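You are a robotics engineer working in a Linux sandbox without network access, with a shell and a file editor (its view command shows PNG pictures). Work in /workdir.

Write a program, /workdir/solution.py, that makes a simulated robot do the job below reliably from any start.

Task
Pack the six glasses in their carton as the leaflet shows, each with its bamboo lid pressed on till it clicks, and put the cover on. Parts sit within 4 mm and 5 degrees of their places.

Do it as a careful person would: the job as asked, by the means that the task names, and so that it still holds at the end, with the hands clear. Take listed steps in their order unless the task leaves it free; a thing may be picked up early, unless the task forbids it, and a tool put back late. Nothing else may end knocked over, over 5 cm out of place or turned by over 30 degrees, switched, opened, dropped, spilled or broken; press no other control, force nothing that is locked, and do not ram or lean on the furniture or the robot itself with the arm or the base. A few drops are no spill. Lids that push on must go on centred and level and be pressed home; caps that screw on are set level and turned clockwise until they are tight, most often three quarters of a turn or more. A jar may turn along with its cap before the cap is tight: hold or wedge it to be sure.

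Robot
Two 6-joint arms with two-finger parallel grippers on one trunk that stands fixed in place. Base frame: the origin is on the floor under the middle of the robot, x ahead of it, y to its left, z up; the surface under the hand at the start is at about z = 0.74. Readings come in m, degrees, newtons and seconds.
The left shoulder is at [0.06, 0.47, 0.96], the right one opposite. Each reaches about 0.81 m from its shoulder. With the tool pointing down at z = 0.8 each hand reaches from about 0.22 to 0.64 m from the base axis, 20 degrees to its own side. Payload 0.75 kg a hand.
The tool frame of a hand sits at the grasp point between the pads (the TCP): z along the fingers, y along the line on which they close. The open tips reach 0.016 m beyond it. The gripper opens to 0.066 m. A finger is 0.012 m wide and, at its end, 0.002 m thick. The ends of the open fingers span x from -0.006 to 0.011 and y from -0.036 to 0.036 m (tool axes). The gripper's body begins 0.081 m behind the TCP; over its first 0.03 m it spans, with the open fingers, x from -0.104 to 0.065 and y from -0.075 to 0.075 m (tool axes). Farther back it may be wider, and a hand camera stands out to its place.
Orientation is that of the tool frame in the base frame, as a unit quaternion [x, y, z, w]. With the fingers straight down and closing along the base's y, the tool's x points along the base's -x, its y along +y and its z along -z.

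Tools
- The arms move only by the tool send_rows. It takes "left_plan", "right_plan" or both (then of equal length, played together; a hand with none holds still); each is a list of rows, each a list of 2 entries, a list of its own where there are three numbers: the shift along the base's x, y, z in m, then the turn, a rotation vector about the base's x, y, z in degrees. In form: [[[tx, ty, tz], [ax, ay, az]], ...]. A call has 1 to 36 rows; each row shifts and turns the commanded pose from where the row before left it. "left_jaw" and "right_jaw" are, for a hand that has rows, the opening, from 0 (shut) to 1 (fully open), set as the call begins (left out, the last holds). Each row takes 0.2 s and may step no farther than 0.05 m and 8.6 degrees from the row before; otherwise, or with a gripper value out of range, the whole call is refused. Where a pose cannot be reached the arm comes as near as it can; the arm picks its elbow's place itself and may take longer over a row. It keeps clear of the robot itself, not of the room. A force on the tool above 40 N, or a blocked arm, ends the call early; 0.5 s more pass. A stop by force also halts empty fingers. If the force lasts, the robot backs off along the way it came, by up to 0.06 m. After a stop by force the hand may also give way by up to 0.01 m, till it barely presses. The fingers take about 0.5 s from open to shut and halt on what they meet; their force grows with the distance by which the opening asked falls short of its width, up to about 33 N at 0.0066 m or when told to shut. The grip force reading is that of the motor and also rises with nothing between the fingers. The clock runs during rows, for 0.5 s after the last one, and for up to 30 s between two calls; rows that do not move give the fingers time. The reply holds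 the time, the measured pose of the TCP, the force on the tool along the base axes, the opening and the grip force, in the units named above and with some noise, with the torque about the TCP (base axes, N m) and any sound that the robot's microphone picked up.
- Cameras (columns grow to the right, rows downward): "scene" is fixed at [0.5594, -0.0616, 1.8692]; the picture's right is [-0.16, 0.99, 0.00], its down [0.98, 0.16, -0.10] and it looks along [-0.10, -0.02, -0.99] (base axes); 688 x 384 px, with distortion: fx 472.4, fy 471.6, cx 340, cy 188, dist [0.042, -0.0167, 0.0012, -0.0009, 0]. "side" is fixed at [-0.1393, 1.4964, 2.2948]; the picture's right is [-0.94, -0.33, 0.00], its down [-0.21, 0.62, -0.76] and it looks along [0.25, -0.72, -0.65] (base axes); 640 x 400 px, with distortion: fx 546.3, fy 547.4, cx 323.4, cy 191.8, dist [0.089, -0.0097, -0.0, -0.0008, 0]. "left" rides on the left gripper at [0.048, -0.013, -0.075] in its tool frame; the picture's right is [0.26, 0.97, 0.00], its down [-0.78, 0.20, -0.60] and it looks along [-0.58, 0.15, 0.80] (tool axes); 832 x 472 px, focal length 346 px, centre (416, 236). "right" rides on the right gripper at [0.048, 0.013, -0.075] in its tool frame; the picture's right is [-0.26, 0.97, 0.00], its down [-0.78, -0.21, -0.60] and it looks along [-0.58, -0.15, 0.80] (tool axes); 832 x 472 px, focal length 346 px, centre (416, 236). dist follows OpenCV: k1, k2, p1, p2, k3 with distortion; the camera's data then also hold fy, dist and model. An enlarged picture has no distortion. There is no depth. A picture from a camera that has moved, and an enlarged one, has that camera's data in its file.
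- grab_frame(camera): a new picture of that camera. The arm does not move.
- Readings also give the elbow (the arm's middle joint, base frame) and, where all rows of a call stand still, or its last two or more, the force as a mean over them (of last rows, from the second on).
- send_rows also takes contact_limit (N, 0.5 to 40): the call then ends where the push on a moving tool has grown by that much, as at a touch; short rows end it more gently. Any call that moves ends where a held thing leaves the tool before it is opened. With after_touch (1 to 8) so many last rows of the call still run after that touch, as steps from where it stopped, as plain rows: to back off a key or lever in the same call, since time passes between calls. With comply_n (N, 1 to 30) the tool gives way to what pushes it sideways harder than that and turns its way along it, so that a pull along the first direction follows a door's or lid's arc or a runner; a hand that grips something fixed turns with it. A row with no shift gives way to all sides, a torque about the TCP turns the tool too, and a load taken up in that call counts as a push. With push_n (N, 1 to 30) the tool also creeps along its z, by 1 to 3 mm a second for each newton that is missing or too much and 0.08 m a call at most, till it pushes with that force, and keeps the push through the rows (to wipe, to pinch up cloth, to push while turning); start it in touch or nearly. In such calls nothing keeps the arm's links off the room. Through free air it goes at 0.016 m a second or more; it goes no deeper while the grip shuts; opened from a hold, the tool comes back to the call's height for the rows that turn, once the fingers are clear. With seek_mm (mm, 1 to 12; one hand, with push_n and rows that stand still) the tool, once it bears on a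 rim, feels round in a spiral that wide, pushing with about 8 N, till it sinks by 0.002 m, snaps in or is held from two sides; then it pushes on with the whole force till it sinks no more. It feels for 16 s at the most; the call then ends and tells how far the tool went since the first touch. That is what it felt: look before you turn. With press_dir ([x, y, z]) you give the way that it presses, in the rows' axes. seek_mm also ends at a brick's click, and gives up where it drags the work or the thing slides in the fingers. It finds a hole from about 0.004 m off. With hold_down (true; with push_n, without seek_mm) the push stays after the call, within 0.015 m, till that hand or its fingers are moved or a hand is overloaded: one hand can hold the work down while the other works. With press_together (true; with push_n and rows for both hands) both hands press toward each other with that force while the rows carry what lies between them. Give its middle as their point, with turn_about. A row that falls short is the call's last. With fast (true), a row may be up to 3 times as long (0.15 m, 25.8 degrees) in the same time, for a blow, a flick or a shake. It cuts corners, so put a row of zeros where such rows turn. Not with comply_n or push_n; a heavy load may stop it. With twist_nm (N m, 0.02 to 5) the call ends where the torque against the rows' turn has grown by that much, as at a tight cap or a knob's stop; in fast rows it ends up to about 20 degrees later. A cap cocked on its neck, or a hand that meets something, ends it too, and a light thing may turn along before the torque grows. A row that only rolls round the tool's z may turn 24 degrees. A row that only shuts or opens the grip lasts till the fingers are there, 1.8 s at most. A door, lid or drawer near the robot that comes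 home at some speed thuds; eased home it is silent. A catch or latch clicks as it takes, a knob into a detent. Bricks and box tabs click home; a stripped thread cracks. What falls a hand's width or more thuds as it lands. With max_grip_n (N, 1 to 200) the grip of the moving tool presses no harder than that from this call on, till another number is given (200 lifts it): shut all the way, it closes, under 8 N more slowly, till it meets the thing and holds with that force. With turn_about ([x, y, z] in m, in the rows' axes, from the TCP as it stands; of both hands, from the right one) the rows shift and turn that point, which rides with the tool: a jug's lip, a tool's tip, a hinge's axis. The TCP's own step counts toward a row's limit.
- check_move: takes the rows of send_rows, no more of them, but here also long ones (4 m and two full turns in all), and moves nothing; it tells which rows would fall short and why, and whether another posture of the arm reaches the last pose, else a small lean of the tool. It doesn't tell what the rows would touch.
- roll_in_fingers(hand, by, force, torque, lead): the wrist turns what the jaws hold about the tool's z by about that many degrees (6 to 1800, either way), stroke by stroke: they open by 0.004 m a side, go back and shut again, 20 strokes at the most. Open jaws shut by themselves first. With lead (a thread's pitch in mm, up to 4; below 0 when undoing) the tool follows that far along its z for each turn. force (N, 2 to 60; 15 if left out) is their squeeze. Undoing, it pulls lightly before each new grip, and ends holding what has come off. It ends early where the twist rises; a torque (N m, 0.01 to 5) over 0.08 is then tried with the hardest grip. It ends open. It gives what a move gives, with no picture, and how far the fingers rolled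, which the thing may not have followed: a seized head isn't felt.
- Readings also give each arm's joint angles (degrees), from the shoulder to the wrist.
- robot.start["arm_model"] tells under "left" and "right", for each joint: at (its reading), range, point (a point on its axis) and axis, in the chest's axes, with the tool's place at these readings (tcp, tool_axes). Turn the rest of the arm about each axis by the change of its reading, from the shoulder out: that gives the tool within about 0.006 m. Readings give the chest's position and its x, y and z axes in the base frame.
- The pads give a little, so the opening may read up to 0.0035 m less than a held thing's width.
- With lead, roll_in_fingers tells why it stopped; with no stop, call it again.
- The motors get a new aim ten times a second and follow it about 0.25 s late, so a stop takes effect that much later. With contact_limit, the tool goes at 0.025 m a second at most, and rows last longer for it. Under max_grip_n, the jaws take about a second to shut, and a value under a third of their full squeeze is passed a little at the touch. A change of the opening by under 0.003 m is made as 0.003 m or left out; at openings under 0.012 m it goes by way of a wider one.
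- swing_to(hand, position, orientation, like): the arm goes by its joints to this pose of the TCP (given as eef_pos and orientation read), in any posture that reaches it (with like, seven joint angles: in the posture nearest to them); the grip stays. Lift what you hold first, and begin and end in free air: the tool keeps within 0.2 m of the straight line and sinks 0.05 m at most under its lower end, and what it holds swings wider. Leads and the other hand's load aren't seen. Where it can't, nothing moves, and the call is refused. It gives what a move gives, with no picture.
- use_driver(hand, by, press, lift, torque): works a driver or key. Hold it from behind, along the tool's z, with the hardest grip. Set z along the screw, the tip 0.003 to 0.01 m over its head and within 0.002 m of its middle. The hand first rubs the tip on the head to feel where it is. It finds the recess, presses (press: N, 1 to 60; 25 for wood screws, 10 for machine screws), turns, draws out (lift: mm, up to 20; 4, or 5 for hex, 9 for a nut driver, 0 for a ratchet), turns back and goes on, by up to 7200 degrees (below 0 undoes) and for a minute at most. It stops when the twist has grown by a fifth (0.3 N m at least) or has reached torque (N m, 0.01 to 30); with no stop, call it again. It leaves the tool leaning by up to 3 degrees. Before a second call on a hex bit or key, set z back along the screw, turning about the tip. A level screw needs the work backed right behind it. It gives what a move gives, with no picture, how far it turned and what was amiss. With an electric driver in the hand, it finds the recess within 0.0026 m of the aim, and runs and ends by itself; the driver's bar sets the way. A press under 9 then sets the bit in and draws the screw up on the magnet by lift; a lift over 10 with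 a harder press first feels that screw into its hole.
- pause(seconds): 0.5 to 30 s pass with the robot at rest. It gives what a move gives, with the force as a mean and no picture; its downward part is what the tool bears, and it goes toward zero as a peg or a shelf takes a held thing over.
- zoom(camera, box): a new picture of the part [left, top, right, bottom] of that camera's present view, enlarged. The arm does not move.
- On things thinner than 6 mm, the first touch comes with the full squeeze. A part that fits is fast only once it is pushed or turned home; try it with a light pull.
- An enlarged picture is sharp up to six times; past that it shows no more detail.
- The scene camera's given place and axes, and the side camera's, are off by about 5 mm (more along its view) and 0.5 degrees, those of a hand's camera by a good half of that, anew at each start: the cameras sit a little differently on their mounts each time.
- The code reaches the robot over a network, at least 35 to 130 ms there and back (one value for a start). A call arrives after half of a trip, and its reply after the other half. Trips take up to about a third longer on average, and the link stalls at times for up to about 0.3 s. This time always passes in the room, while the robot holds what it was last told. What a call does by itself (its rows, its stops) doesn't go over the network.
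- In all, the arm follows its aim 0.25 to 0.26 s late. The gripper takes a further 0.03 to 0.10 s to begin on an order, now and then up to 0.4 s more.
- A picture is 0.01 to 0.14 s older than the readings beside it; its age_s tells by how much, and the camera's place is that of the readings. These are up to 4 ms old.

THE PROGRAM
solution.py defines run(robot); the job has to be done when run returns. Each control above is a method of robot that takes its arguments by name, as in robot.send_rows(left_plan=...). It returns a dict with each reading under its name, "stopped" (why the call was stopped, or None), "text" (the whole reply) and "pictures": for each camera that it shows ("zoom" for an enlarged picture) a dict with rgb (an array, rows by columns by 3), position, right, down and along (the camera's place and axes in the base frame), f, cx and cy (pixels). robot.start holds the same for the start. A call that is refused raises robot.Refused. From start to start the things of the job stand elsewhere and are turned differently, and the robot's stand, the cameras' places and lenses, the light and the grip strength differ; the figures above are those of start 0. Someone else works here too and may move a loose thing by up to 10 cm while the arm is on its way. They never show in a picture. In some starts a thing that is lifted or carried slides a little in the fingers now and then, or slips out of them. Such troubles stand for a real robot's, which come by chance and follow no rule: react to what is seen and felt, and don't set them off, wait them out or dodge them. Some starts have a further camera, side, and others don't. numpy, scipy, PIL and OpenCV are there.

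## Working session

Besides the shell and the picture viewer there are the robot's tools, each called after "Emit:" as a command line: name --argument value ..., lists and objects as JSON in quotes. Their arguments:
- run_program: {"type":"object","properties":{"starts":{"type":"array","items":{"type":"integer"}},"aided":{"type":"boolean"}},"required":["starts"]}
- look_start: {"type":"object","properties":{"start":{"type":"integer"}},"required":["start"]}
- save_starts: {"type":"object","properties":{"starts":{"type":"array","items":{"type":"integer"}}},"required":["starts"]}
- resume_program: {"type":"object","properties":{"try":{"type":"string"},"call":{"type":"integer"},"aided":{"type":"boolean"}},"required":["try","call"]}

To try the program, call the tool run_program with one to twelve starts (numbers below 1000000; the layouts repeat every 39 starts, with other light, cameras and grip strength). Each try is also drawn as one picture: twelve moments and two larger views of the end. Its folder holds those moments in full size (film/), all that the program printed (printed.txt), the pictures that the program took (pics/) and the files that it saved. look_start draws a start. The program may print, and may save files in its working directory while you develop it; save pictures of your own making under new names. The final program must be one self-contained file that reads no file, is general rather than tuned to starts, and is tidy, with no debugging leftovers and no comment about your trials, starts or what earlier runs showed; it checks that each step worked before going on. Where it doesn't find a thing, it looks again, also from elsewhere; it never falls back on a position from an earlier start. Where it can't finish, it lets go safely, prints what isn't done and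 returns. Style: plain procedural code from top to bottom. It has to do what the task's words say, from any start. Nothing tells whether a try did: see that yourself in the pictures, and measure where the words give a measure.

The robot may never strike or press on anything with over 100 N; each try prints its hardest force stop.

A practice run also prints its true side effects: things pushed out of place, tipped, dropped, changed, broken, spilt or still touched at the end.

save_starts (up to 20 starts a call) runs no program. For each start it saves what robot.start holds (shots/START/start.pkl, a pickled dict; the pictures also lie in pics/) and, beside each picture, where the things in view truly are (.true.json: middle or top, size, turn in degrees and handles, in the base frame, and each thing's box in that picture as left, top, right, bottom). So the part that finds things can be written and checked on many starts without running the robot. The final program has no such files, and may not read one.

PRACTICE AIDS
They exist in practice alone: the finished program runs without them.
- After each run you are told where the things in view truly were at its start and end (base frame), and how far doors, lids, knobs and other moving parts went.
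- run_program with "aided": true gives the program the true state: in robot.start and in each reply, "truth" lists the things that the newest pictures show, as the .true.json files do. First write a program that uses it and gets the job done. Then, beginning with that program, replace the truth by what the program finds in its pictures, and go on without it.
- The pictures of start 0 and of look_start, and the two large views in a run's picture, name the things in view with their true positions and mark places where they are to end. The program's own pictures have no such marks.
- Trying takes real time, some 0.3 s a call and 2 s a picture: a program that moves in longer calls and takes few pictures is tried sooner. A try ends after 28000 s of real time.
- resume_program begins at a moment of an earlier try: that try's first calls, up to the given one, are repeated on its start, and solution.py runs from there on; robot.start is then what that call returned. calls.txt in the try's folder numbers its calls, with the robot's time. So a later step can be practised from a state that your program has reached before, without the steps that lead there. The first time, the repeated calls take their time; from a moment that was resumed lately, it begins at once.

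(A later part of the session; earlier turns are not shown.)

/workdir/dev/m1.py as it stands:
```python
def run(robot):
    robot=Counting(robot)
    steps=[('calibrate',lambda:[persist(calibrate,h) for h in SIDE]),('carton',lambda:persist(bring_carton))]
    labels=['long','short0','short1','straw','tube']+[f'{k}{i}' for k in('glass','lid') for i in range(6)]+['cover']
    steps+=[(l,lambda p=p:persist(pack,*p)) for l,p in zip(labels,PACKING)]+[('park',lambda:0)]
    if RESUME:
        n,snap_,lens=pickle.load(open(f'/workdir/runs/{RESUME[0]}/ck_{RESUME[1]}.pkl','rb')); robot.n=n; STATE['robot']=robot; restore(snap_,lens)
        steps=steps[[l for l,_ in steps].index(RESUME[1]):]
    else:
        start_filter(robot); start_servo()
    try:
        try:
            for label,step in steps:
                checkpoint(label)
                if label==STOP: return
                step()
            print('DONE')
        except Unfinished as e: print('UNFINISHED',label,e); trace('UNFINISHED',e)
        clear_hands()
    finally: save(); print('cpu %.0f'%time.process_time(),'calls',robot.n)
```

Emit:
run_program --starts '[1,4,10,16,21,33]' --aided true

```text
start 1: the program ran to its end; ended at 260 s after 114 calls; force stops 0; side effects: none; picture: runs/035_start1/film.png
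truly, at the start (base frame, m): six-cell carton middle [0.415, -0.065, 0.779], turned 27.0 degrees; small can glass middle [0.483, 0.32, 0.801], turned 90.0 degrees; small can glass middle [0.483, 0.225, 0.801], turned 130.0 degrees; small can glass middle [0.479, 0.108, 0.801], turned -98.0 degrees; small can glass middle [0.569, 0.32, 0.801], turned -150.0 degrees; small can glass middle [0.569, 0.225, 0.801], turned -110.0 degrees; small can glass middle [0.569, 0.13, 0.801], turned -70.0 degrees; long divider middle [0.385, -0.335, 0.785], turned -90.0 degrees; short divider middle [0.347, -0.335, 0.785], turned -90.0 degrees; short divider middle [0.309, -0.335, 0.785], turned -90.0 degrees; straw box middle [0.51, -0.482, 0.795], turned 0.0 degrees; brush tube middle [0.35, -0.475, 0.801], turned 90.0 degrees; carton cover middle [0.51, -0.33, 0.796], turned -90.0 degrees; small bamboo lid middle [0.397, 0.32, 0.753], turned 90.0 degrees; small bamboo lid middle [0.397, 0.225, 0.753], turned 145.0 degrees; small bamboo lid middle [0.402, 0.11, 0.753], turned 11.0 degrees
truly, at the end (base frame, m): six-cell carton middle [0.412, -0.066, 0.779], turned 27.0 degrees; small can glass middle [1.008, 0.457, 0.767], turned 17.0 degrees; small can glass middle [0.481, 0.28, 0.773], turned -14.0 degrees; small can glass middle [0.578, 0.039, 0.767], turned 80.0 degrees; small can glass middle [0.569, 0.32, 0.801], turned -150.0 degrees; small can glass middle [0.569, 0.225, 0.801], turned -110.0 degrees; small can glass middle [0.569, 0.13, 0.801], turned -70.0 degrees; long divider middle [0.385, -0.335, 0.785], turned -90.0 degrees; short divider middle [0.347, -0.335, 0.785], turned -90.0 degrees; short divider middle [0.309, -0.335, 0.785], turned -90.0 degrees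; straw box middle [0.51, -0.482, 0.795], turned 0.0 degrees; brush tube middle [0.35, -0.475, 0.801], turned 90.0 degrees; carton cover middle [0.51, -0.33, 0.796], turned -90.0 degrees; small bamboo lid middle [0.397, 0.32, 0.753], turned 90.0 degrees; small bamboo lid middle [0.397, 0.225, 0.753], turned 145.0 degrees; small bamboo lid middle [0.402, 0.11, 0.753], turned 11.0 degrees

start 4: the program ran to its end; ended at 275 s after 115 calls; force stops 0; side effects: none; picture: runs/035_start4/film.png
truly, at the start (base frame, m): six-cell carton middle [0.44, -0.032, 0.779], turned 104.0 degrees; small can glass middle [0.477, 0.364, 0.801], turned 88.0 degrees; small can glass middle [0.473, 0.269, 0.801], turned 128.0 degrees; small can glass middle [0.469, 0.174, 0.801], turned 168.0 degrees; small can glass middle [0.563, 0.361, 0.801], turned -152.0 degrees; small can glass middle [0.675, 0.261, 0.796], turned 69.0 degrees; small can glass middle [0.555, 0.171, 0.801], turned -72.0 degrees; long divider middle [0.385, -0.335, 0.785], turned -90.0 degrees; short divider middle [0.347, -0.335, 0.785], turned -90.0 degrees; short divider middle [0.309, -0.335, 0.785], turned -90.0 degrees; straw box middle [0.51, -0.482, 0.795], turned 0.0 degrees; brush tube middle [0.35, -0.475, 0.801], turned 90.0 degrees; carton cover middle [0.51, -0.33, 0.796], turned -90.0 degrees; small bamboo lid middle [0.391, 0.368, 0.753], turned 88.0 degrees; small bamboo lid middle [0.387, 0.273, 0.753], turned 143.0 degrees; small bamboo lid middle [0.383, 0.178, 0.753], turned -162.0 degrees
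truly, at the end (base frame, m): six-cell carton middle [0.438, -0.032, 0.779], turned 105.0 degrees; small can glass middle [0.467, 0.273, 0.78], turned -92.0 degrees; small can glass middle [0.49, 0.175, 0.772], turned 150.0 degrees; small can glass middle [0.546, 0.087, 0.775], turned 55.0 degrees; small can glass middle [0.563, 0.361, 0.801], turned -152.0 degrees; small can glass middle [0.675, 0.261, 0.796], turned 69.0 degrees; small can glass middle [0.555, 0.171, 0.801], turned -72.0 degrees; long divider middle [0.385, -0.335, 0.785], turned -90.0 degrees; short divider middle [0.347, -0.335, 0.785], turned -90.0 degrees; short divider middle [0.309, -0.335, 0.785], turned -90.0 degrees; straw box middle [0.51, -0.482, 0.795], turned 0.0 degrees; brush tube middle [0.35, -0.475, 0.801], turned 90.0 degrees; carton cover middle [0.51, -0.33, 0.796], turned -90.0 degrees; small bamboo lid middle [0.391, 0.368, 0.753], turned 88.0 degrees; small bamboo lid middle [0.386, 0.273, 0.753], turned 143.0 degrees; small bamboo lid middle [0.383, 0.178, 0.753], turned -162.0 degrees

start 10: the program ran to its end; ended at 121 s after 66 calls; force stops 0; side effects: none; picture: runs/035_start10/film.png
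truly, at the start (base frame, m): six-cell carton middle [0.568, -0.122, 0.779], turned 176.0 degrees; small can glass middle [0.518, 0.301, 0.801], turned 91.0 degrees; small can glass middle [0.519, 0.206, 0.801], turned 131.0 degrees; small can glass middle [0.521, 0.111, 0.801], turned 171.0 degrees; small can glass middle [0.604, 0.303, 0.801], turned -149.0 degrees; small can glass middle [0.62, 0.204, 0.801], turned -57.0 degrees; small can glass middle [0.607, 0.113, 0.801], turned -69.0 degrees; long divider middle [0.44, -0.392, 0.785], turned -91.0 degrees; short divider middle [0.402, -0.391, 0.785], turned -91.0 degrees; short divider middle [0.364, -0.391, 0.785], turned -91.0 degrees; straw box middle [0.563, -0.54, 0.795], turned -1.0 degrees; brush tube middle [0.403, -0.531, 0.801], turned 89.0 degrees; carton cover middle [0.565, -0.388, 0.796], turned -91.0 degrees; small bamboo lid middle [0.432, 0.3, 0.753], turned 91.0 degrees; small bamboo lid middle [0.433, 0.205, 0.753], turned 146.0 degrees; small bamboo lid middle [0.435, 0.11, 0.753], turned -159.0 degrees
truly, at the end (base frame, m): six-cell carton middle [0.568, -0.122, 0.779], turned 176.0 degrees; small can glass middle [0.518, 0.302, 0.801], turned 91.0 degrees; small can glass middle [0.519, 0.206, 0.801], turned 131.0 degrees; small can glass middle [0.521, 0.111, 0.801], turned 171.0 degrees; small can glass middle [0.604, 0.303, 0.801], turned -149.0 degrees; small can glass middle [0.62, 0.204, 0.801], turned -57.0 degrees; small can glass middle [0.607, 0.113, 0.801], turned -69.0 degrees; long divider middle [0.44, -0.392, 0.785], turned -91.0 degrees; short divider middle [0.402, -0.391, 0.785], turned -91.0 degrees; short divider middle [0.364, -0.391, 0.785], turned -91.0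 degrees; straw box middle [0.563, -0.54, 0.795], turned -1.0 degrees; brush tube middle [0.403, -0.531, 0.801], turned 89.0 degrees; carton cover middle [0.565, -0.388, 0.796], turned -91.0 degrees; small bamboo lid middle [0.432, 0.3, 0.753], turned 91.0 degrees; small bamboo lid middle [0.433, 0.205, 0.753], turned 146.0 degrees; small bamboo lid middle [0.435, 0.11, 0.753], turned -159.0 degrees

start 16: the program ran to its end; ended at 277 s after 128 calls; force stops 0; side effects: none; picture: runs/035_start16/film.png
truly, at the start (base frame, m): six-cell carton middle [0.466, -0.07, 0.779], turned -21.0 degrees; small can glass middle [0.464, 0.339, 0.801], turned 90.0 degrees; small can glass middle [0.464, 0.244, 0.801], turned 130.0 degrees; small can glass middle [0.464, 0.149, 0.801], turned 170.0 degrees; small can glass middle [0.55, 0.339, 0.801], turned -150.0 degrees; small can glass middle [0.55, 0.244, 0.801], turned -110.0 degrees; small can glass middle [0.736, 0.246, 0.796], turned -32.0 degrees; long divider middle [0.385, -0.335, 0.785], turned -90.0 degrees; short divider middle [0.347, -0.335, 0.785], turned -90.0 degrees; short divider middle [0.309, -0.335, 0.785], turned -90.0 degrees; straw box middle [0.51, -0.482, 0.795], turned 0.0 degrees; brush tube middle [0.35, -0.475, 0.801], turned 90.0 degrees; carton cover middle [0.51, -0.33, 0.796], turned -90.0 degrees; small bamboo lid middle [0.378, 0.338, 0.753], turned 90.0 degrees; small bamboo lid middle [0.378, 0.244, 0.753], turned 145.0 degrees; small bamboo lid middle [0.378, 0.149, 0.753], turned -160.0 degrees
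truly, at the end (base frame, m): six-cell carton middle [0.466, -0.07, 0.779], turned -21.0 degrees; small can glass middle [0.515, 0.029, 0.768], turned 69.0 degrees; small can glass middle [0.445, 0.34, 0.772], turned 36.0 degrees; small can glass middle [0.436, 0.24, 0.773], turned 22.0 degrees; small can glass middle [0.55, 0.339, 0.801], turned -150.0 degrees; small can glass middle [0.55, 0.244, 0.801], turned -110.0 degrees; small can glass middle [0.736, 0.246, 0.796], turned -32.0 degrees; long divider middle [0.385, -0.335, 0.785], turned -90.0 degrees; short divider middle [0.347, -0.335, 0.785], turned -90.0 degrees; short divider middle [0.309, -0.335, 0.785], turned -90.0 degrees; straw box middle [0.51, -0.482, 0.795], turned 0.0 degrees; brush tube middle [0.35, -0.475, 0.801], turned 90.0 degrees; carton cover middle [0.51, -0.33, 0.796], turned -90.0 degrees; small bamboo lid middle [0.374, 0.336, 0.753], turned 87.0 degrees; small bamboo lid middle [0.377, 0.243, 0.753], turned 144.0 degrees; small bamboo lid middle [0.378, 0.149, 0.753], turned -160.0 degrees

start 21: the program ran to its end; ended at 267 s after 128 calls; force stops 0; side effects: none; picture: runs/035_start21/film.png
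truly, at the start (base frame, m): six-cell carton middle [0.407, 0.027, 0.779], turned 0.0 degrees; small can glass middle [0.461, 0.384, 0.801], turned 90.0 degrees; small can glass middle [0.462, 0.289, 0.801], turned 130.0 degrees; small can glass middle [0.463, 0.194, 0.801], turned 170.0 degrees; small can glass middle [0.547, 0.384, 0.801], turned -150.0 degrees; small can glass middle [0.695, 0.289, 0.796], turned 2.0 degrees; small can glass middle [0.549, 0.194, 0.801], turned -70.0 degrees; long divider middle [0.387, -0.304, 0.785], turned -89.0 degrees; short divider middle [0.349, -0.304, 0.785], turned -89.0 degrees; short divider middle [0.311, -0.305, 0.785], turned -89.0 degrees; straw box middle [0.514, -0.449, 0.795], turned 1.0 degrees; brush tube middle [0.354, -0.444, 0.801], turned 91.0 degrees; carton cover middle [0.512, -0.297, 0.796], turned -89.0 degrees; small bamboo lid middle [0.375, 0.383, 0.753], turned 90.0 degrees; small bamboo lid middle [0.376, 0.288, 0.753], turned 145.0 degrees; small bamboo lid middle [0.377, 0.193, 0.753], turned -160.0 degrees
truly, at the end (base frame, m): six-cell carton middle [0.404, 0.027, 0.779], turned -1.0 degrees; small can glass middle [0.564, 0.029, 0.768], turned 87.0 degrees; small can glass middle [0.456, 0.414, 0.778], turned 0.0 degrees; small can glass middle [0.487, 0.271, 0.773], turned -59.0 degrees; small can glass middle [0.547, 0.384, 0.801], turned -150.0 degrees; small can glass middle [0.695, 0.289, 0.796], turned 2.0 degrees; small can glass middle [0.549, 0.194, 0.801], turned -70.0 degrees; long divider middle [0.387, -0.304, 0.785], turned -89.0 degrees; short divider middle [0.349, -0.304, 0.785], turned -89.0 degrees; short divider middle [0.311, -0.305, 0.785], turned -89.0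 degrees; straw box middle [0.514, -0.449, 0.795], turned 1.0 degrees; brush tube middle [0.354, -0.444, 0.801], turned 91.0 degrees; carton cover middle [0.512, -0.297, 0.796], turned -89.0 degrees; small bamboo lid middle [0.375, 0.383, 0.753], turned 90.0 degrees; small bamboo lid middle [0.376, 0.288, 0.753], turned 145.0 degrees; small bamboo lid middle [0.377, 0.193, 0.753], turned -160.0 degrees

start 33: the program ran to its end; ended at 253 s after 107 calls; force stops 0; side effects: six glass broken; picture: runs/035_start33/film.png
truly, at the start (base frame, m): six-cell carton middle [0.47, 0.008, 0.779], turned -154.0 degrees; small can glass middle [0.521, 0.4, 0.801], turned 88.0 degrees; small can glass middle [0.517, 0.305, 0.801], turned 128.0 degrees; small can glass middle [0.514, 0.21, 0.801], turned 168.0 degrees; small can glass middle [0.607, 0.397, 0.801], turned -152.0 degrees; small can glass middle [0.603, 0.302, 0.801], turned -112.0 degrees; small can glass middle [0.6, 0.207, 0.801], turned -72.0 degrees; long divider middle [0.435, -0.285, 0.785], turned -90.0 degrees; short divider middle [0.397, -0.285, 0.785], turned -90.0 degrees; short divider middle [0.359, -0.285, 0.785], turned -90.0 degrees; straw box middle [0.56, -0.432, 0.795], turned 0.0 degrees; brush tube middle [0.4, -0.425, 0.801], turned 90.0 degrees; carton cover middle [0.56, -0.28, 0.796], turned -90.0 degrees; small bamboo lid middle [0.435, 0.404, 0.753], turned 88.0 degrees; small bamboo lid middle [0.431, 0.309, 0.753], turned 143.0 degrees; small bamboo lid middle [0.428, 0.224, 0.753], turned -91.0 degrees
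truly, at the end (base frame, m): six-cell carton middle [0.47, 0.008, 0.779], turned -154.0 degrees; small can glass middle [0.478, 0.235, 0.772], turned -7.0 degrees; small can glass middle [0.546, 0.275, 0.773], turned 23.0 degrees; small can glass middle [-7.858, 2.392, -59.99], turned -14.0 degrees; small can glass middle [0.607, 0.397, 0.801], turned -152.0 degrees; small can glass middle [0.603, 0.302, 0.801], turned -112.0 degrees; small can glass middle [0.6, 0.207, 0.801], turned -73.0 degrees; long divider middle [0.435, -0.285, 0.785], turned -90.0 degrees; short divider middle [0.397, -0.285, 0.785], turned -90.0 degrees; short divider middle [0.359, -0.285, 0.785], turned -90.0 degrees; straw box middle [0.56, -0.432, 0.795], turned 0.0 degrees; brush tube middle [0.4, -0.425, 0.801], turned 90.0 degrees; carton cover middle [0.56, -0.28, 0.796], turned -90.0 degrees; small bamboo lid middle [0.435, 0.404, 0.753], turned 88.0 degrees; small bamboo lid middle [0.431, 0.309, 0.753], turned 143.0 degrees; small bamboo lid middle [0.421, 0.229, 0.753], turned -93.0 degrees
```

```bash
cd /workdir && ls && wc -l src/*.py && cat mk.sh fin.sh && ls runs | tail -40
```

```text
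__pycache__
dev
fin.sh
final.py
mk.sh
pics
runs
sheet.py
shots
solution.py
src
src_old1
src_old2
src_old3
src_old4
src_old5
start0
summ.py
t1.py
v
  135 src/a_base.py
  160 src/b_shapes.py
  143 src/c_filter.py
  239 src/d_vision.py
  194 src/e_search.py
  139 src/f_motion.py
  219 src/g_plan.py
  380 src/h_steps.py
  148 src/i_job.py
 1757 total
#!/bin/bash
# mk.sh STOP [run label]
cd /workdir; cat src/[a-z]_*.py dev/devlog.py ${MAIN:-dev/m1.py} > solution.py
echo "STOP='$1'" >> solution.py
if [ -n "$2" ]; then echo "RESUME=('$2','$3')" >> solution.py; grep "===== $3" runs/$2/trace.txt; else echo "RESUME=None" >> solution.py; fi
python3 -m py_compile solution.py
#!/bin/bash
# builds the final file
cd /workdir; python3 - <<'P'
import glob
parts=[''.join(l for l in open(f) if '# DEV' not in l).strip('\n') for f in sorted(glob.glob('src/[a-z]_*.py'))]
open('final.py','w').write('\n\n\n'.join(parts)+'\n')
P
python3 -m py_compile final.py; wc -l final.py; awk 'length>120{print FILENAME":"FNR": "length}' final.py
030_start39
031_start103
031_start50
031_start53
031_start62
031_start66
031_start68
031_start73
031_start78
031_start79
031_start83
031_start84
031_start93
032_start103
033_start133
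033_start134
033_start135
033_start136
033_start137
033_start138
033_start141
033_start143
033_start147
033_start149
033_start150
033_start152
034_start0
034_start12
034_start19
034_start26
034_start3
034_start30
034_start37
034_start8
035_start1
035_start10
035_start16
035_start21
035_start33
035_start4
```

```bash
cd /workdir && cat src/a_base.py src/b_shapes.py src/c_filter.py
```

```text
"""Packs the dividers, straws, brush and six lidded glasses into the carton and puts the cover on.

Every thing has an edge model. Each picture is fitted to these models, and one Kalman filter keeps the
poses of the things together with the errors of the cameras and of the arms' joint readings.
Lengths are in metres and angles in degrees, but for the models' measures, which are in millimetres.
"""
from contextlib import suppress
from functools import lru_cache
from itertools import product

import cv2
import numpy as np
from scipy.linalg import block_diag
from scipy.spatial import ConvexHull
from scipy.spatial.transform import Rotation

TABLE_Z = 0.740
TRAY_Z = 0.745
SIDE = {"left": 1, "right": -1}
OTHER = {"left": "right", "right": "left"}
MM = 0.001

STATE = {}      # the robot, its last readings and commands, the filter
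THINGS = {}     # name -> kind, shape, parent frame, pose in that frame, place in the filter


class Unfinished(Exception):
    """The job cannot be carried on."""


class Mishap(Exception):
    """A step has gone wrong, but may be tried again."""


# ---------------------------------------------------------------- poses

def turn(vector):
    """Rotation matrix of a rotation vector in radians."""
    return cv2.Rodrigues(np.asarray(vector, float))[0]


def turn_vector(matrix):
    return Rotation.from_matrix(matrix).as_rotvec()


def about_y(angle):
    return turn([0, np.radians(angle), 0])


def about_z(angle):
    return turn([0, 0, np.radians(angle)])


def pose(rotation=np.eye(3), position=(0, 0, 0)):
    result = np.eye(4)
    result[:3, :3] = rotation
    result[:3, 3] = position
    return result


def inverse(frame):
    return pose(frame[:3, :3].T, -frame[:3, :3].T @ frame[:3, 3])


def apply(frame, points):
    return np.asarray(points) @ frame[:3, :3].T + frame[:3, 3]


def raised(frame, height):
    return pose(frame[:3, :3], frame[:3, 3] + [0, 0, height])


def heading(vector):
    return np.degrees(np.arctan2(vector[1], vector[0]))


def lean(frame):
    """Angle between a frame's z axis and the vertical."""
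    return np.degrees(np.arccos(np.clip(frame[2, 2], -1, 1)))


def apart(a, b):
    """Distance and angle between two poses."""
    return (np.linalg.norm(a[:3, 3] - b[:3, 3]),
            np.degrees(np.linalg.norm(turn_vector(a[:3, :3].T @ b[:3, :3]))))


def tool_pose(position, yaw=0.0, tilt=0.0):
    """Fingers down, then tilted toward the heading yaw; they close across that heading."""
    return pose(about_z(yaw) @ about_y(-tilt) @ np.diag([-1.0, 1.0, -1.0]), position)


# ---------------------------------------------------------------- arm kinematics

UPPER_ARM = np.array([0.06, 0.0, 0.3])
FOREARM = 0.3
HAND = 0.2
PAD = np.array([3, 0, 9.5]) * MM        # the middle of the pads in the tool frame
STIFFNESS = np.array([1.2, 3.6, 4.6, 1.25, 2.3, 0.2])      # of the joints, in N m per degree


def shoulder(hand):
    return np.array([0.06, 0.47 * SIDE[hand], 0.96])


def chain(hand, joints):
    """Tool pose, and a point and the direction of each of the six axes."""
    sign = -SIDE[hand]
    waist = about_z(sign * joints[0])
    upper = waist @ about_y(joints[1])
    fore = upper @ about_y(joints[2])
    rolled = fore @ about_z(sign * joints[3])
    bent = rolled @ about_y(joints[4])
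    start = shoulder(hand)
    elbow = start + upper @ UPPER_ARM
    wrist = elbow + FOREARM * fore[:, 2]
    tool = pose(bent @ about_z(sign * joints[5]), wrist + HAND * bent[:, 2])
    axes = [sign * waist[:, 2], waist[:, 1], upper[:, 1], sign * fore[:, 2], rolled[:, 1], sign * bent[:, 2]]
    return tool, np.array([start, start, elbow, wrist, wrist, wrist]), np.array(axes)


def joints_for(hand, tool):
    """Joint angles with the elbow up; out of reach, the arm is stretched toward the pose."""
    sign = -SIDE[hand]
    wrist = tool[:3, 3] - HAND * tool[:3, 2] - shoulder(hand)
    upper, slant = np.linalg.norm(UPPER_ARM), np.arctan2(UPPER_ARM[0], UPPER_ARM[2])
    bend = np.arccos(np.clip((wrist @ wrist - upper ** 2 - FOREARM ** 2) / (2 * upper * FOREARM), -1, 1))
    lift = (np.arctan2(np.hypot(wrist[0], wrist[1]), wrist[2])
            - np.arctan2(FOREARM * np.sin(bend), upper + FOREARM * np.cos(bend)))
    rest = (about_z(heading(wrist)) @ about_y(np.degrees(lift + bend))).T @ tool[:3, :3]
    return np.degrees([sign * np.arctan2(wrist[1], wrist[0]), lift - slant, bend + slant,
                       sign * np.arctan2(rest[1, 2], rest[0, 2]), np.arccos(np.clip(rest[2, 2], -1, 1)),
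                       sign * np.arctan2(rest[2, 1], -rest[2, 0])])


# ---------------------------------------------------------------- models of the things

CARD = (175, 140, 100)
CARD_IN_SHADE = (85, 68, 48)
GREEN_CARD = (75, 135, 105)
TABLE_GREEN = (85, 125, 105)
BLUE = (52, 85, 150)
WHITE = (215, 215, 220)
ORANGE = (230, 105, 55)
BAMBOO = (195, 180, 110)
BLACK = (30, 30, 33)
FLOOR_GREY = (52, 54, 54)


def solid(corners, colour, sharp=True):
    """A convex body with sample points on its edges. Only sharp bodies are matched with pictures."""
    corners = np.array(corners, float) * MM
    hull = ConvexHull(corners)
    samples = []
    for face, (triangle, neighbours) in enumerate(zip(hull.simplices, hull.neighbors)):
        for k, other in enumerate(neighbours):
            normal_a, normal_b = hull.equations[face, :3], hull.equations[other, :3]
            if other > face and normal_a @ normal_b < 0.99999:
                a, b = corners[np.delete(triangle, k)]
                length = np.linalg.norm(b - a)
                count = int(np.clip(length / (2.5 * MM), 1, 80))
                points = a + np.outer(np.arange(count) + 0.5, b - a) / count
                samples.append(np.c_[points, np.tile(np.r_[(b - a) / length, normal_a, normal_b], (count, 1))])
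    centre = (corners.min(0) + corners.max(0)) / 2
    return dict(planes=np.unique(hull.equations.round(7), axis=0), samples=np.vstack(samples), corners=corners,
                centre=centre, radius=np.linalg.norm(corners - centre, axis=1).max(),
                colour=colour, sharp=sharp)


def block(xs, ys, zs, colour, sharp=True):
    return solid([(x, y, z) for x in xs for y in ys for z in zs], colour, sharp)


def plate(outline, colour):
    return solid([(x, y, z) for x, z in outline for y in (-1.5, 1.5)], colour)


def lathed(profile, colour, sharp=True):
    angles = np.radians(np.arange(0, 360, 7.5 if profile[0][0] > 15 else 10))
    return solid([(r * np.cos(a), r * np.sin(a), z) for r, z in profile for a in angles], colour, sharp)


def walls(inner_x, inner_y, thickness, height, colour):
    x, y = inner_x + thickness, inner_y + thickness
    return ([block((s * inner_x, s * x), (-y, y), (0, height), colour) for s in (1, -1)]
            + [block((-x, x), (s * inner_y, s * y), (0, height), colour) for s in (1, -1)])


def shape_of(solids):
    sharp = [s["samples"] for s in solids if s["sharp"]]
    corners = np.vstack([s["corners"] for s in solids])
    return dict(solids=solids, edges=np.vstack(sharp) if sharp else np.zeros((0, 12)), corners=corners,
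                points=np.vstack([corners] + [s["samples"][::2, :3] for s in solids]),
                radius=np.linalg.norm(corners, axis=1).max())


def carton_solids():
    ribs = [block((s * 93, s * 89), (y, y + 3), (3, 55), CARD, False) for s in (1, -1) for y in (-18.5, -11.5)]
    ribs += [block((x + d, x + d + 3), (-75, -71), (3, 30), CARD, False) for x in (31.5, -31.5) for d in (-5, 2)]
    return (walls(93, 75, 3, 78, CARD) + walls(93, 75, 7.5, 55, CARD) + ribs
            + [block((-95, 95), (48, 51), (0, 78), CARD), block((64, 67), (49, 77), (0, 78), CARD),
               block((-95, 95), (-77, 77), (0, 4), CARD_IN_SHADE, False)])


def long_divider_solids():
    solids = [plate([(x * s, z) for x, z in ((90, 0), (92, 2), (92, 40)) for s in (1, -1)], CARD),
              plate([(x * s, z) for x, z in ((29.3, 30), (29.3, 76), (25.5, 80)) for s in (1, -1)], CARD)]
    return solids + [plate([(s * x, z) for x, z in ((33.7, 30), (33.7, 76), (37.5, 80), (90, 80), (92, 78), (92, 30))],
                           CARD) for s in (1, -1)]


def short_divider_solids():
    solids = [plate([(x * s, z) for x, z in ((60.5, 40), (60.5, 78), (58.5, 80)) for s in (1, -1)], CARD)]
    return solids + [plate([(s * x, z) for x, z in ((2.2, 50), (2.2, 4), (6, 0), (58.5, 0), (60.5, 2), (60.5, 50))],
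                           CARD) for s in (1, -1)]


def cover_solids():
    return ([block((-100.5, 100.5), (-82.5, 82.5), (0, 76), CARD), block((-45, 45), (-8, 8), (94, 102.5), WHITE, False)]
            + [block((s * 35, s * 45), (-8, 8), (74, 96), WHITE, False) for s in (1, -1)])


def glass_shape():
    """Glass has no colour; what shows of it is its outline and the ring of its rim."""
    shape = shape_of([lathed([(26, 0), (28, 2), (28, 99), (26.5, 103), (26.5, 112)], None)])
    a = np.radians(np.arange(0, 360, 3))
    ring = np.c_[GLASS_RIM[0] * np.cos(a), GLASS_RIM[0] * np.sin(a), GLASS_RIM[1] + 0 * a] * MM
    up, out = np.tile([0, 0, 1], (len(a), 1)), np.c_[np.cos(a), np.sin(a), 0 * a]
    outline = shape["edges"][(shape["edges"][:, 2] > 3 * MM) & (shape["edges"][:, 2] < 98 * MM)]
    shape["edges"] = np.vstack([np.c_[ring, np.cross(up, out), up, out], outline])
    return shape


def straw_box_shape():
    """Its dark foot does not show against its shadow."""
    shape = shape_of([block((-76, 76), (-10, 10), (0, 100), GREEN_CARD)])
    shape["edges"] = shape["edges"][shape["edges"][:, 2] > 20 * MM]
    return shape


FINGER = [(-1.6, 0, 15.5), (8, 0, 15.5), (-1.2, 2.4, 15.5), (8, 2.4, 15.5),
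          (-21.2, 5.3, -40), (19.5, 5.3, -40), (-17, 25.5, -40), (19.5, 25.5, -40)]


@lru_cache(maxsize=None)
def gripper_shape(opening):
    """The hand in its tool frame; the opening is in millimetres."""
    solids = [block((-18, 20), (-75, 75), (-111, -81), BLACK, False),
              block((-25, 25), (-25, 25), (-215, -105), BLACK, False),
              block((-104, -20), (-28, 28), (-155, -92), BLACK, False),
              block((20, 66), (-32, 32), (-112, -74), BLACK, False)]
    for s in (1, -1):
        solids.append(solid([(x, s * (y + opening / 2), z) for x, y, z in FINGER], BLACK))
        solids.append(solid([(x, s * (y + opening / 2), z) for y in (5, 28) for x, z in
                             ((-23, -38), (22, -38), (33, -56), (33, -82), (-30, -82), (-30, -58))], BLACK, False))
    return shape_of(solids)


def room_shape(table_edge):
    """The table from its near edge on, and the beam that carries the arms."""
    return shape_of([block((table_edge, 1100), (-900, 900), (700, 740), TABLE_GREEN, False),
                     block((-80, 185), (-600, 600), (760, 835), FLOOR_GREY, False)])


GLASS_RIM = (25.5, 111.0)

# shape; height of the top face; colour weights that set this face off; turn after which it looks the same
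KINDS = {
    "tray": dict(shape=shape_of(walls(171, 151, 4, 15, BLUE) + [block((-173, 173), (-153, 153), (0, 5), BLUE, False)]),
                 period=180, count=2),
    "leaflet": dict(shape=shape_of([solid([(x, y + d, z) for x in (-210, 210) for y, z in ((-74, 0), (74, 257))
                                           for d in (0, 3)], WHITE)]),
                    period=360, count=1),
    "carton": dict(shape=shape_of(carton_solids()), top=78, tint=(1, 0, 0), period=360, count=1),
    "cover": dict(shape=shape_of(cover_solids()), top=76, tint=(1, 0, 0), period=180, count=1),
    "long divider": dict(shape=shape_of(long_divider_solids()), top=80, tint=(1, 0, 0), period=180, count=1),
    "short divider": dict(shape=shape_of(short_divider_solids()), top=80, tint=(1, 0, 0), period=180, count=2),
    "straw box": dict(shape=straw_box_shape(), top=100, tint=(-1, 1.8, 0), period=180, count=1),
    "brush tube": dict(shape=shape_of([lathed([(10.5, 0), (10.5, 100)], ORANGE),
                                       lathed([(10.8, 98), (10.8, 110.8), (9.6, 112)], WHITE)]),
                       top=112, tint=(1, 0, 0), period=0, count=1),
    "glass": dict(shape=glass_shape(), top=GLASS_RIM[1], tint=(1, 1, 1), period=0, count=6),
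    "lid": dict(shape=shape_of([lathed([(27.5, 9), (27.5, 16.6), (27.1, 17)], BAMBOO),
                                lathed([(24, 0), (24, 10)], FLOOR_GREY, False),
                                lathed([(4.5, 16), (4.5, 17.05)], BLACK, False)]),
                top=17, tint=(1, 0, -1), period=0, count=6),
}
SCENERY = ("tray", "leaflet")      # these are only roughly modelled, and never moved


def names_of(kind):
    count = KINDS[kind]["count"]
    return [kind] if count == 1 else [f"{kind} {number + 1}" for number in range(count)]


# ---------------------------------------------------------------- the filter

def spread(shift, angle):
    """Six standard deviations from millimetres and degrees, each one number or three."""
    return np.r_[np.broadcast_to(shift, 3) * MM, np.radians(np.broadcast_to(angle, 3))]


def new_slot(sigma):
    """Adds six errors to the filter and returns their place in it."""
    size = len(STATE["mean"])
    STATE["mean"] = np.r_[STATE["mean"], np.zeros(6)]
    STATE["cov"] = np.pad(STATE["cov"], (0, 6))
    slot = slice(size, size + 6)
    STATE["cov"][slot, slot] = np.diag(sigma ** 2)
    return slot


def forget(slot, sigma, keep=0.0):
    """Lets errors fade to the share keep, and makes up for the rest with fresh doubt."""
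    STATE["mean"][slot] *= keep
    STATE["cov"][slot, :] *= keep
    STATE["cov"][:, slot] *= keep
    STATE["cov"][slot, slot] += (1 - keep ** 2) * np.diag(sigma ** 2)


def add_thing(name, kind, base, sigma, parent=None):
    slot = THINGS[name]["slot"] if name in THINGS else new_slot(sigma)
    forget(slot, sigma)
    THINGS[name] = dict(kind=kind, shape=KINDS[kind]["shape"] if kind in KINDS else None,
                        parent=parent, base=base, slot=slot, known=True)


def offset(slot):
    error = STATE["mean"][slot]
    return pose(turn(error[3:]), error[:3])


def true_joints(hand):
    return STATE["joints"][hand] + np.degrees(STATE["mean"][STATE["joint slot"][hand]])


def place(name):
    """The best estimate of a thing's pose in the base frame."""
    thing = THINGS[name]
    if name in SIDE:
        return chain(name, true_joints(name))[0] @ offset(thing["slot"])
    local = thing["base"] @ offset(thing["slot"])
    return place(thing["parent"]) @ local if thing["parent"] else local


def frame_twists(frame, point):
    """How a point shifts and turns, in base axes, with small errors in the axes of a frame."""
    axes = frame[:3, :3]
    return np.block([[axes, np.cross(axes.T, point - frame[:3, 3]).T], [np.zeros((3, 3)), axes]])


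def twists(name, point):
    """How a point that rides with a thing shifts and turns with each error in the filter."""
    if name is None:
        return np.zeros((6, len(STATE["mean"])))
    result = twists(THINGS[name]["parent"], point)
    result[:, THINGS[name]["slot"]] = frame_twists(place(name), point)
    if name in SIDE:
        _, pivots, axes = chain(name, true_joints(name))
        result[:, STATE["joint slot"][name]] = np.c_[np.cross(axes, point - pivots), axes].T
    return result


def doubt(name, shift):
    """Allows that a thing has moved by about so many millimetres, in the ways that it is free to."""
    thing = THINGS[name]
    spin = 0.7 if name in SIDE or KINDS[thing["kind"]]["period"] else 0.001
    if name in SIDE:
        ways = np.diag(spread(1, 0.3))
    elif thing["parent"] in SIDE:
        origin, rock = thing["base"][:3, 3], 0.2 + 10 * STATE["reply"][thing["parent"] + "_width"]
        ways = (frame_twists(thing["base"], origin).T @ frame_twists(pose(position=PAD), origin)
                * spread((1, 0.15, 1), (rock, 0.7, 0.12)))
    elif thing["parent"] is None or thing["kind"] == "glass":
        ways = np.diag(spread((1, 1, 0.01), (0.005, 0.005, spin)))
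    else:
        ways = np.diag(spread(1, (0.7, 0.7, spin)))
    STATE["cov"][thing["slot"], thing["slot"]] += shift ** 2 * ways @ ways.T


def reset(name, frame, parent, shift):
    """Drops what was known of a thing: it is at this pose in the frame of parent, give or take the shift."""
    add_thing(name, THINGS[name]["kind"], frame, spread(0.15, (0.1, 0.1, 0.1)), parent)
    doubt(name, shift)


def take_readings(reply):
    """Notes where the arms are read to be. What the joint offsets leave unexplained fades as they move."""
    STATE["reply"] = reply
    for hand in SIDE:
        read = pose(Rotation.from_quat(reply[hand + "_orientation"]).as_matrix(), reply[hand + "_eef_pos"])
        joints = joints_for(hand, read)
        travel = np.abs(joints - STATE["joints"].get(hand, joints)).max()
        forget(THINGS[hand]["slot"], spread(0.4, 0.15), np.exp(-travel / 20))
        slot = STATE["joint slot"][hand]
        STATE["cov"][slot, slot] += np.eye(6) * np.radians(0.004) ** 2 * travel
        STATE["read"][hand], STATE["joints"][hand] = read, joints
        THINGS[hand]["shape"] = gripper_shape(round(reply[hand + "_width"] / MM * 2) / 2)


def camera_pose(picture):
    axes = np.array([picture["right"], picture["down"], picture["along"]]).T
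    return pose(Rotation.from_matrix(axes).as_matrix(), picture["position"])


def start_filter(robot):
    STATE.clear()
    THINGS.clear()
    STATE.update(robot=robot, mean=np.zeros(0), cov=np.zeros((0, 0)), joints={}, read={}, lens={}, holders=[],
                 random=np.random.default_rng(0))
    STATE["jitter"] = new_slot(spread(1, 1))
    STATE["joint slot"] = {hand: new_slot(np.radians([0.7, 0.8, 0.8, 2.2, 1.5, 2.2])) for hand in SIDE}
    for hand in SIDE:
        add_thing(hand, "hand", None, spread(0.4, 0.15))
    take_readings(robot.start)
    add_thing("room", "room", np.eye(4), spread(0.01, 0.001))
    THINGS["room"]["shape"] = room_shape(200)
    for kind in KINDS:
        for name in names_of(kind):
            add_thing(name, kind, np.eye(4), spread(1, 1))
            THINGS[name]["known"] = False
    for camera, picture in robot.start["pictures"].items():
        STATE["lens"][camera] = picture
        if camera in SIDE:
            mount = inverse(STATE["read"][camera]) @ camera_pose(picture)
            add_thing(camera + " camera", "camera", mount, spread((2.2, 2.2, 4), 0.22), camera)
        else:
            add_thing(camera + " camera", "camera", camera_pose(picture), spread((5, 5, 10), 0.5))


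def saved_filter():
    return STATE["mean"].copy(), STATE["cov"].copy()


def restore_filter(saved):
    STATE["mean"], STATE["cov"] = saved[0].copy(), saved[1].copy()
```

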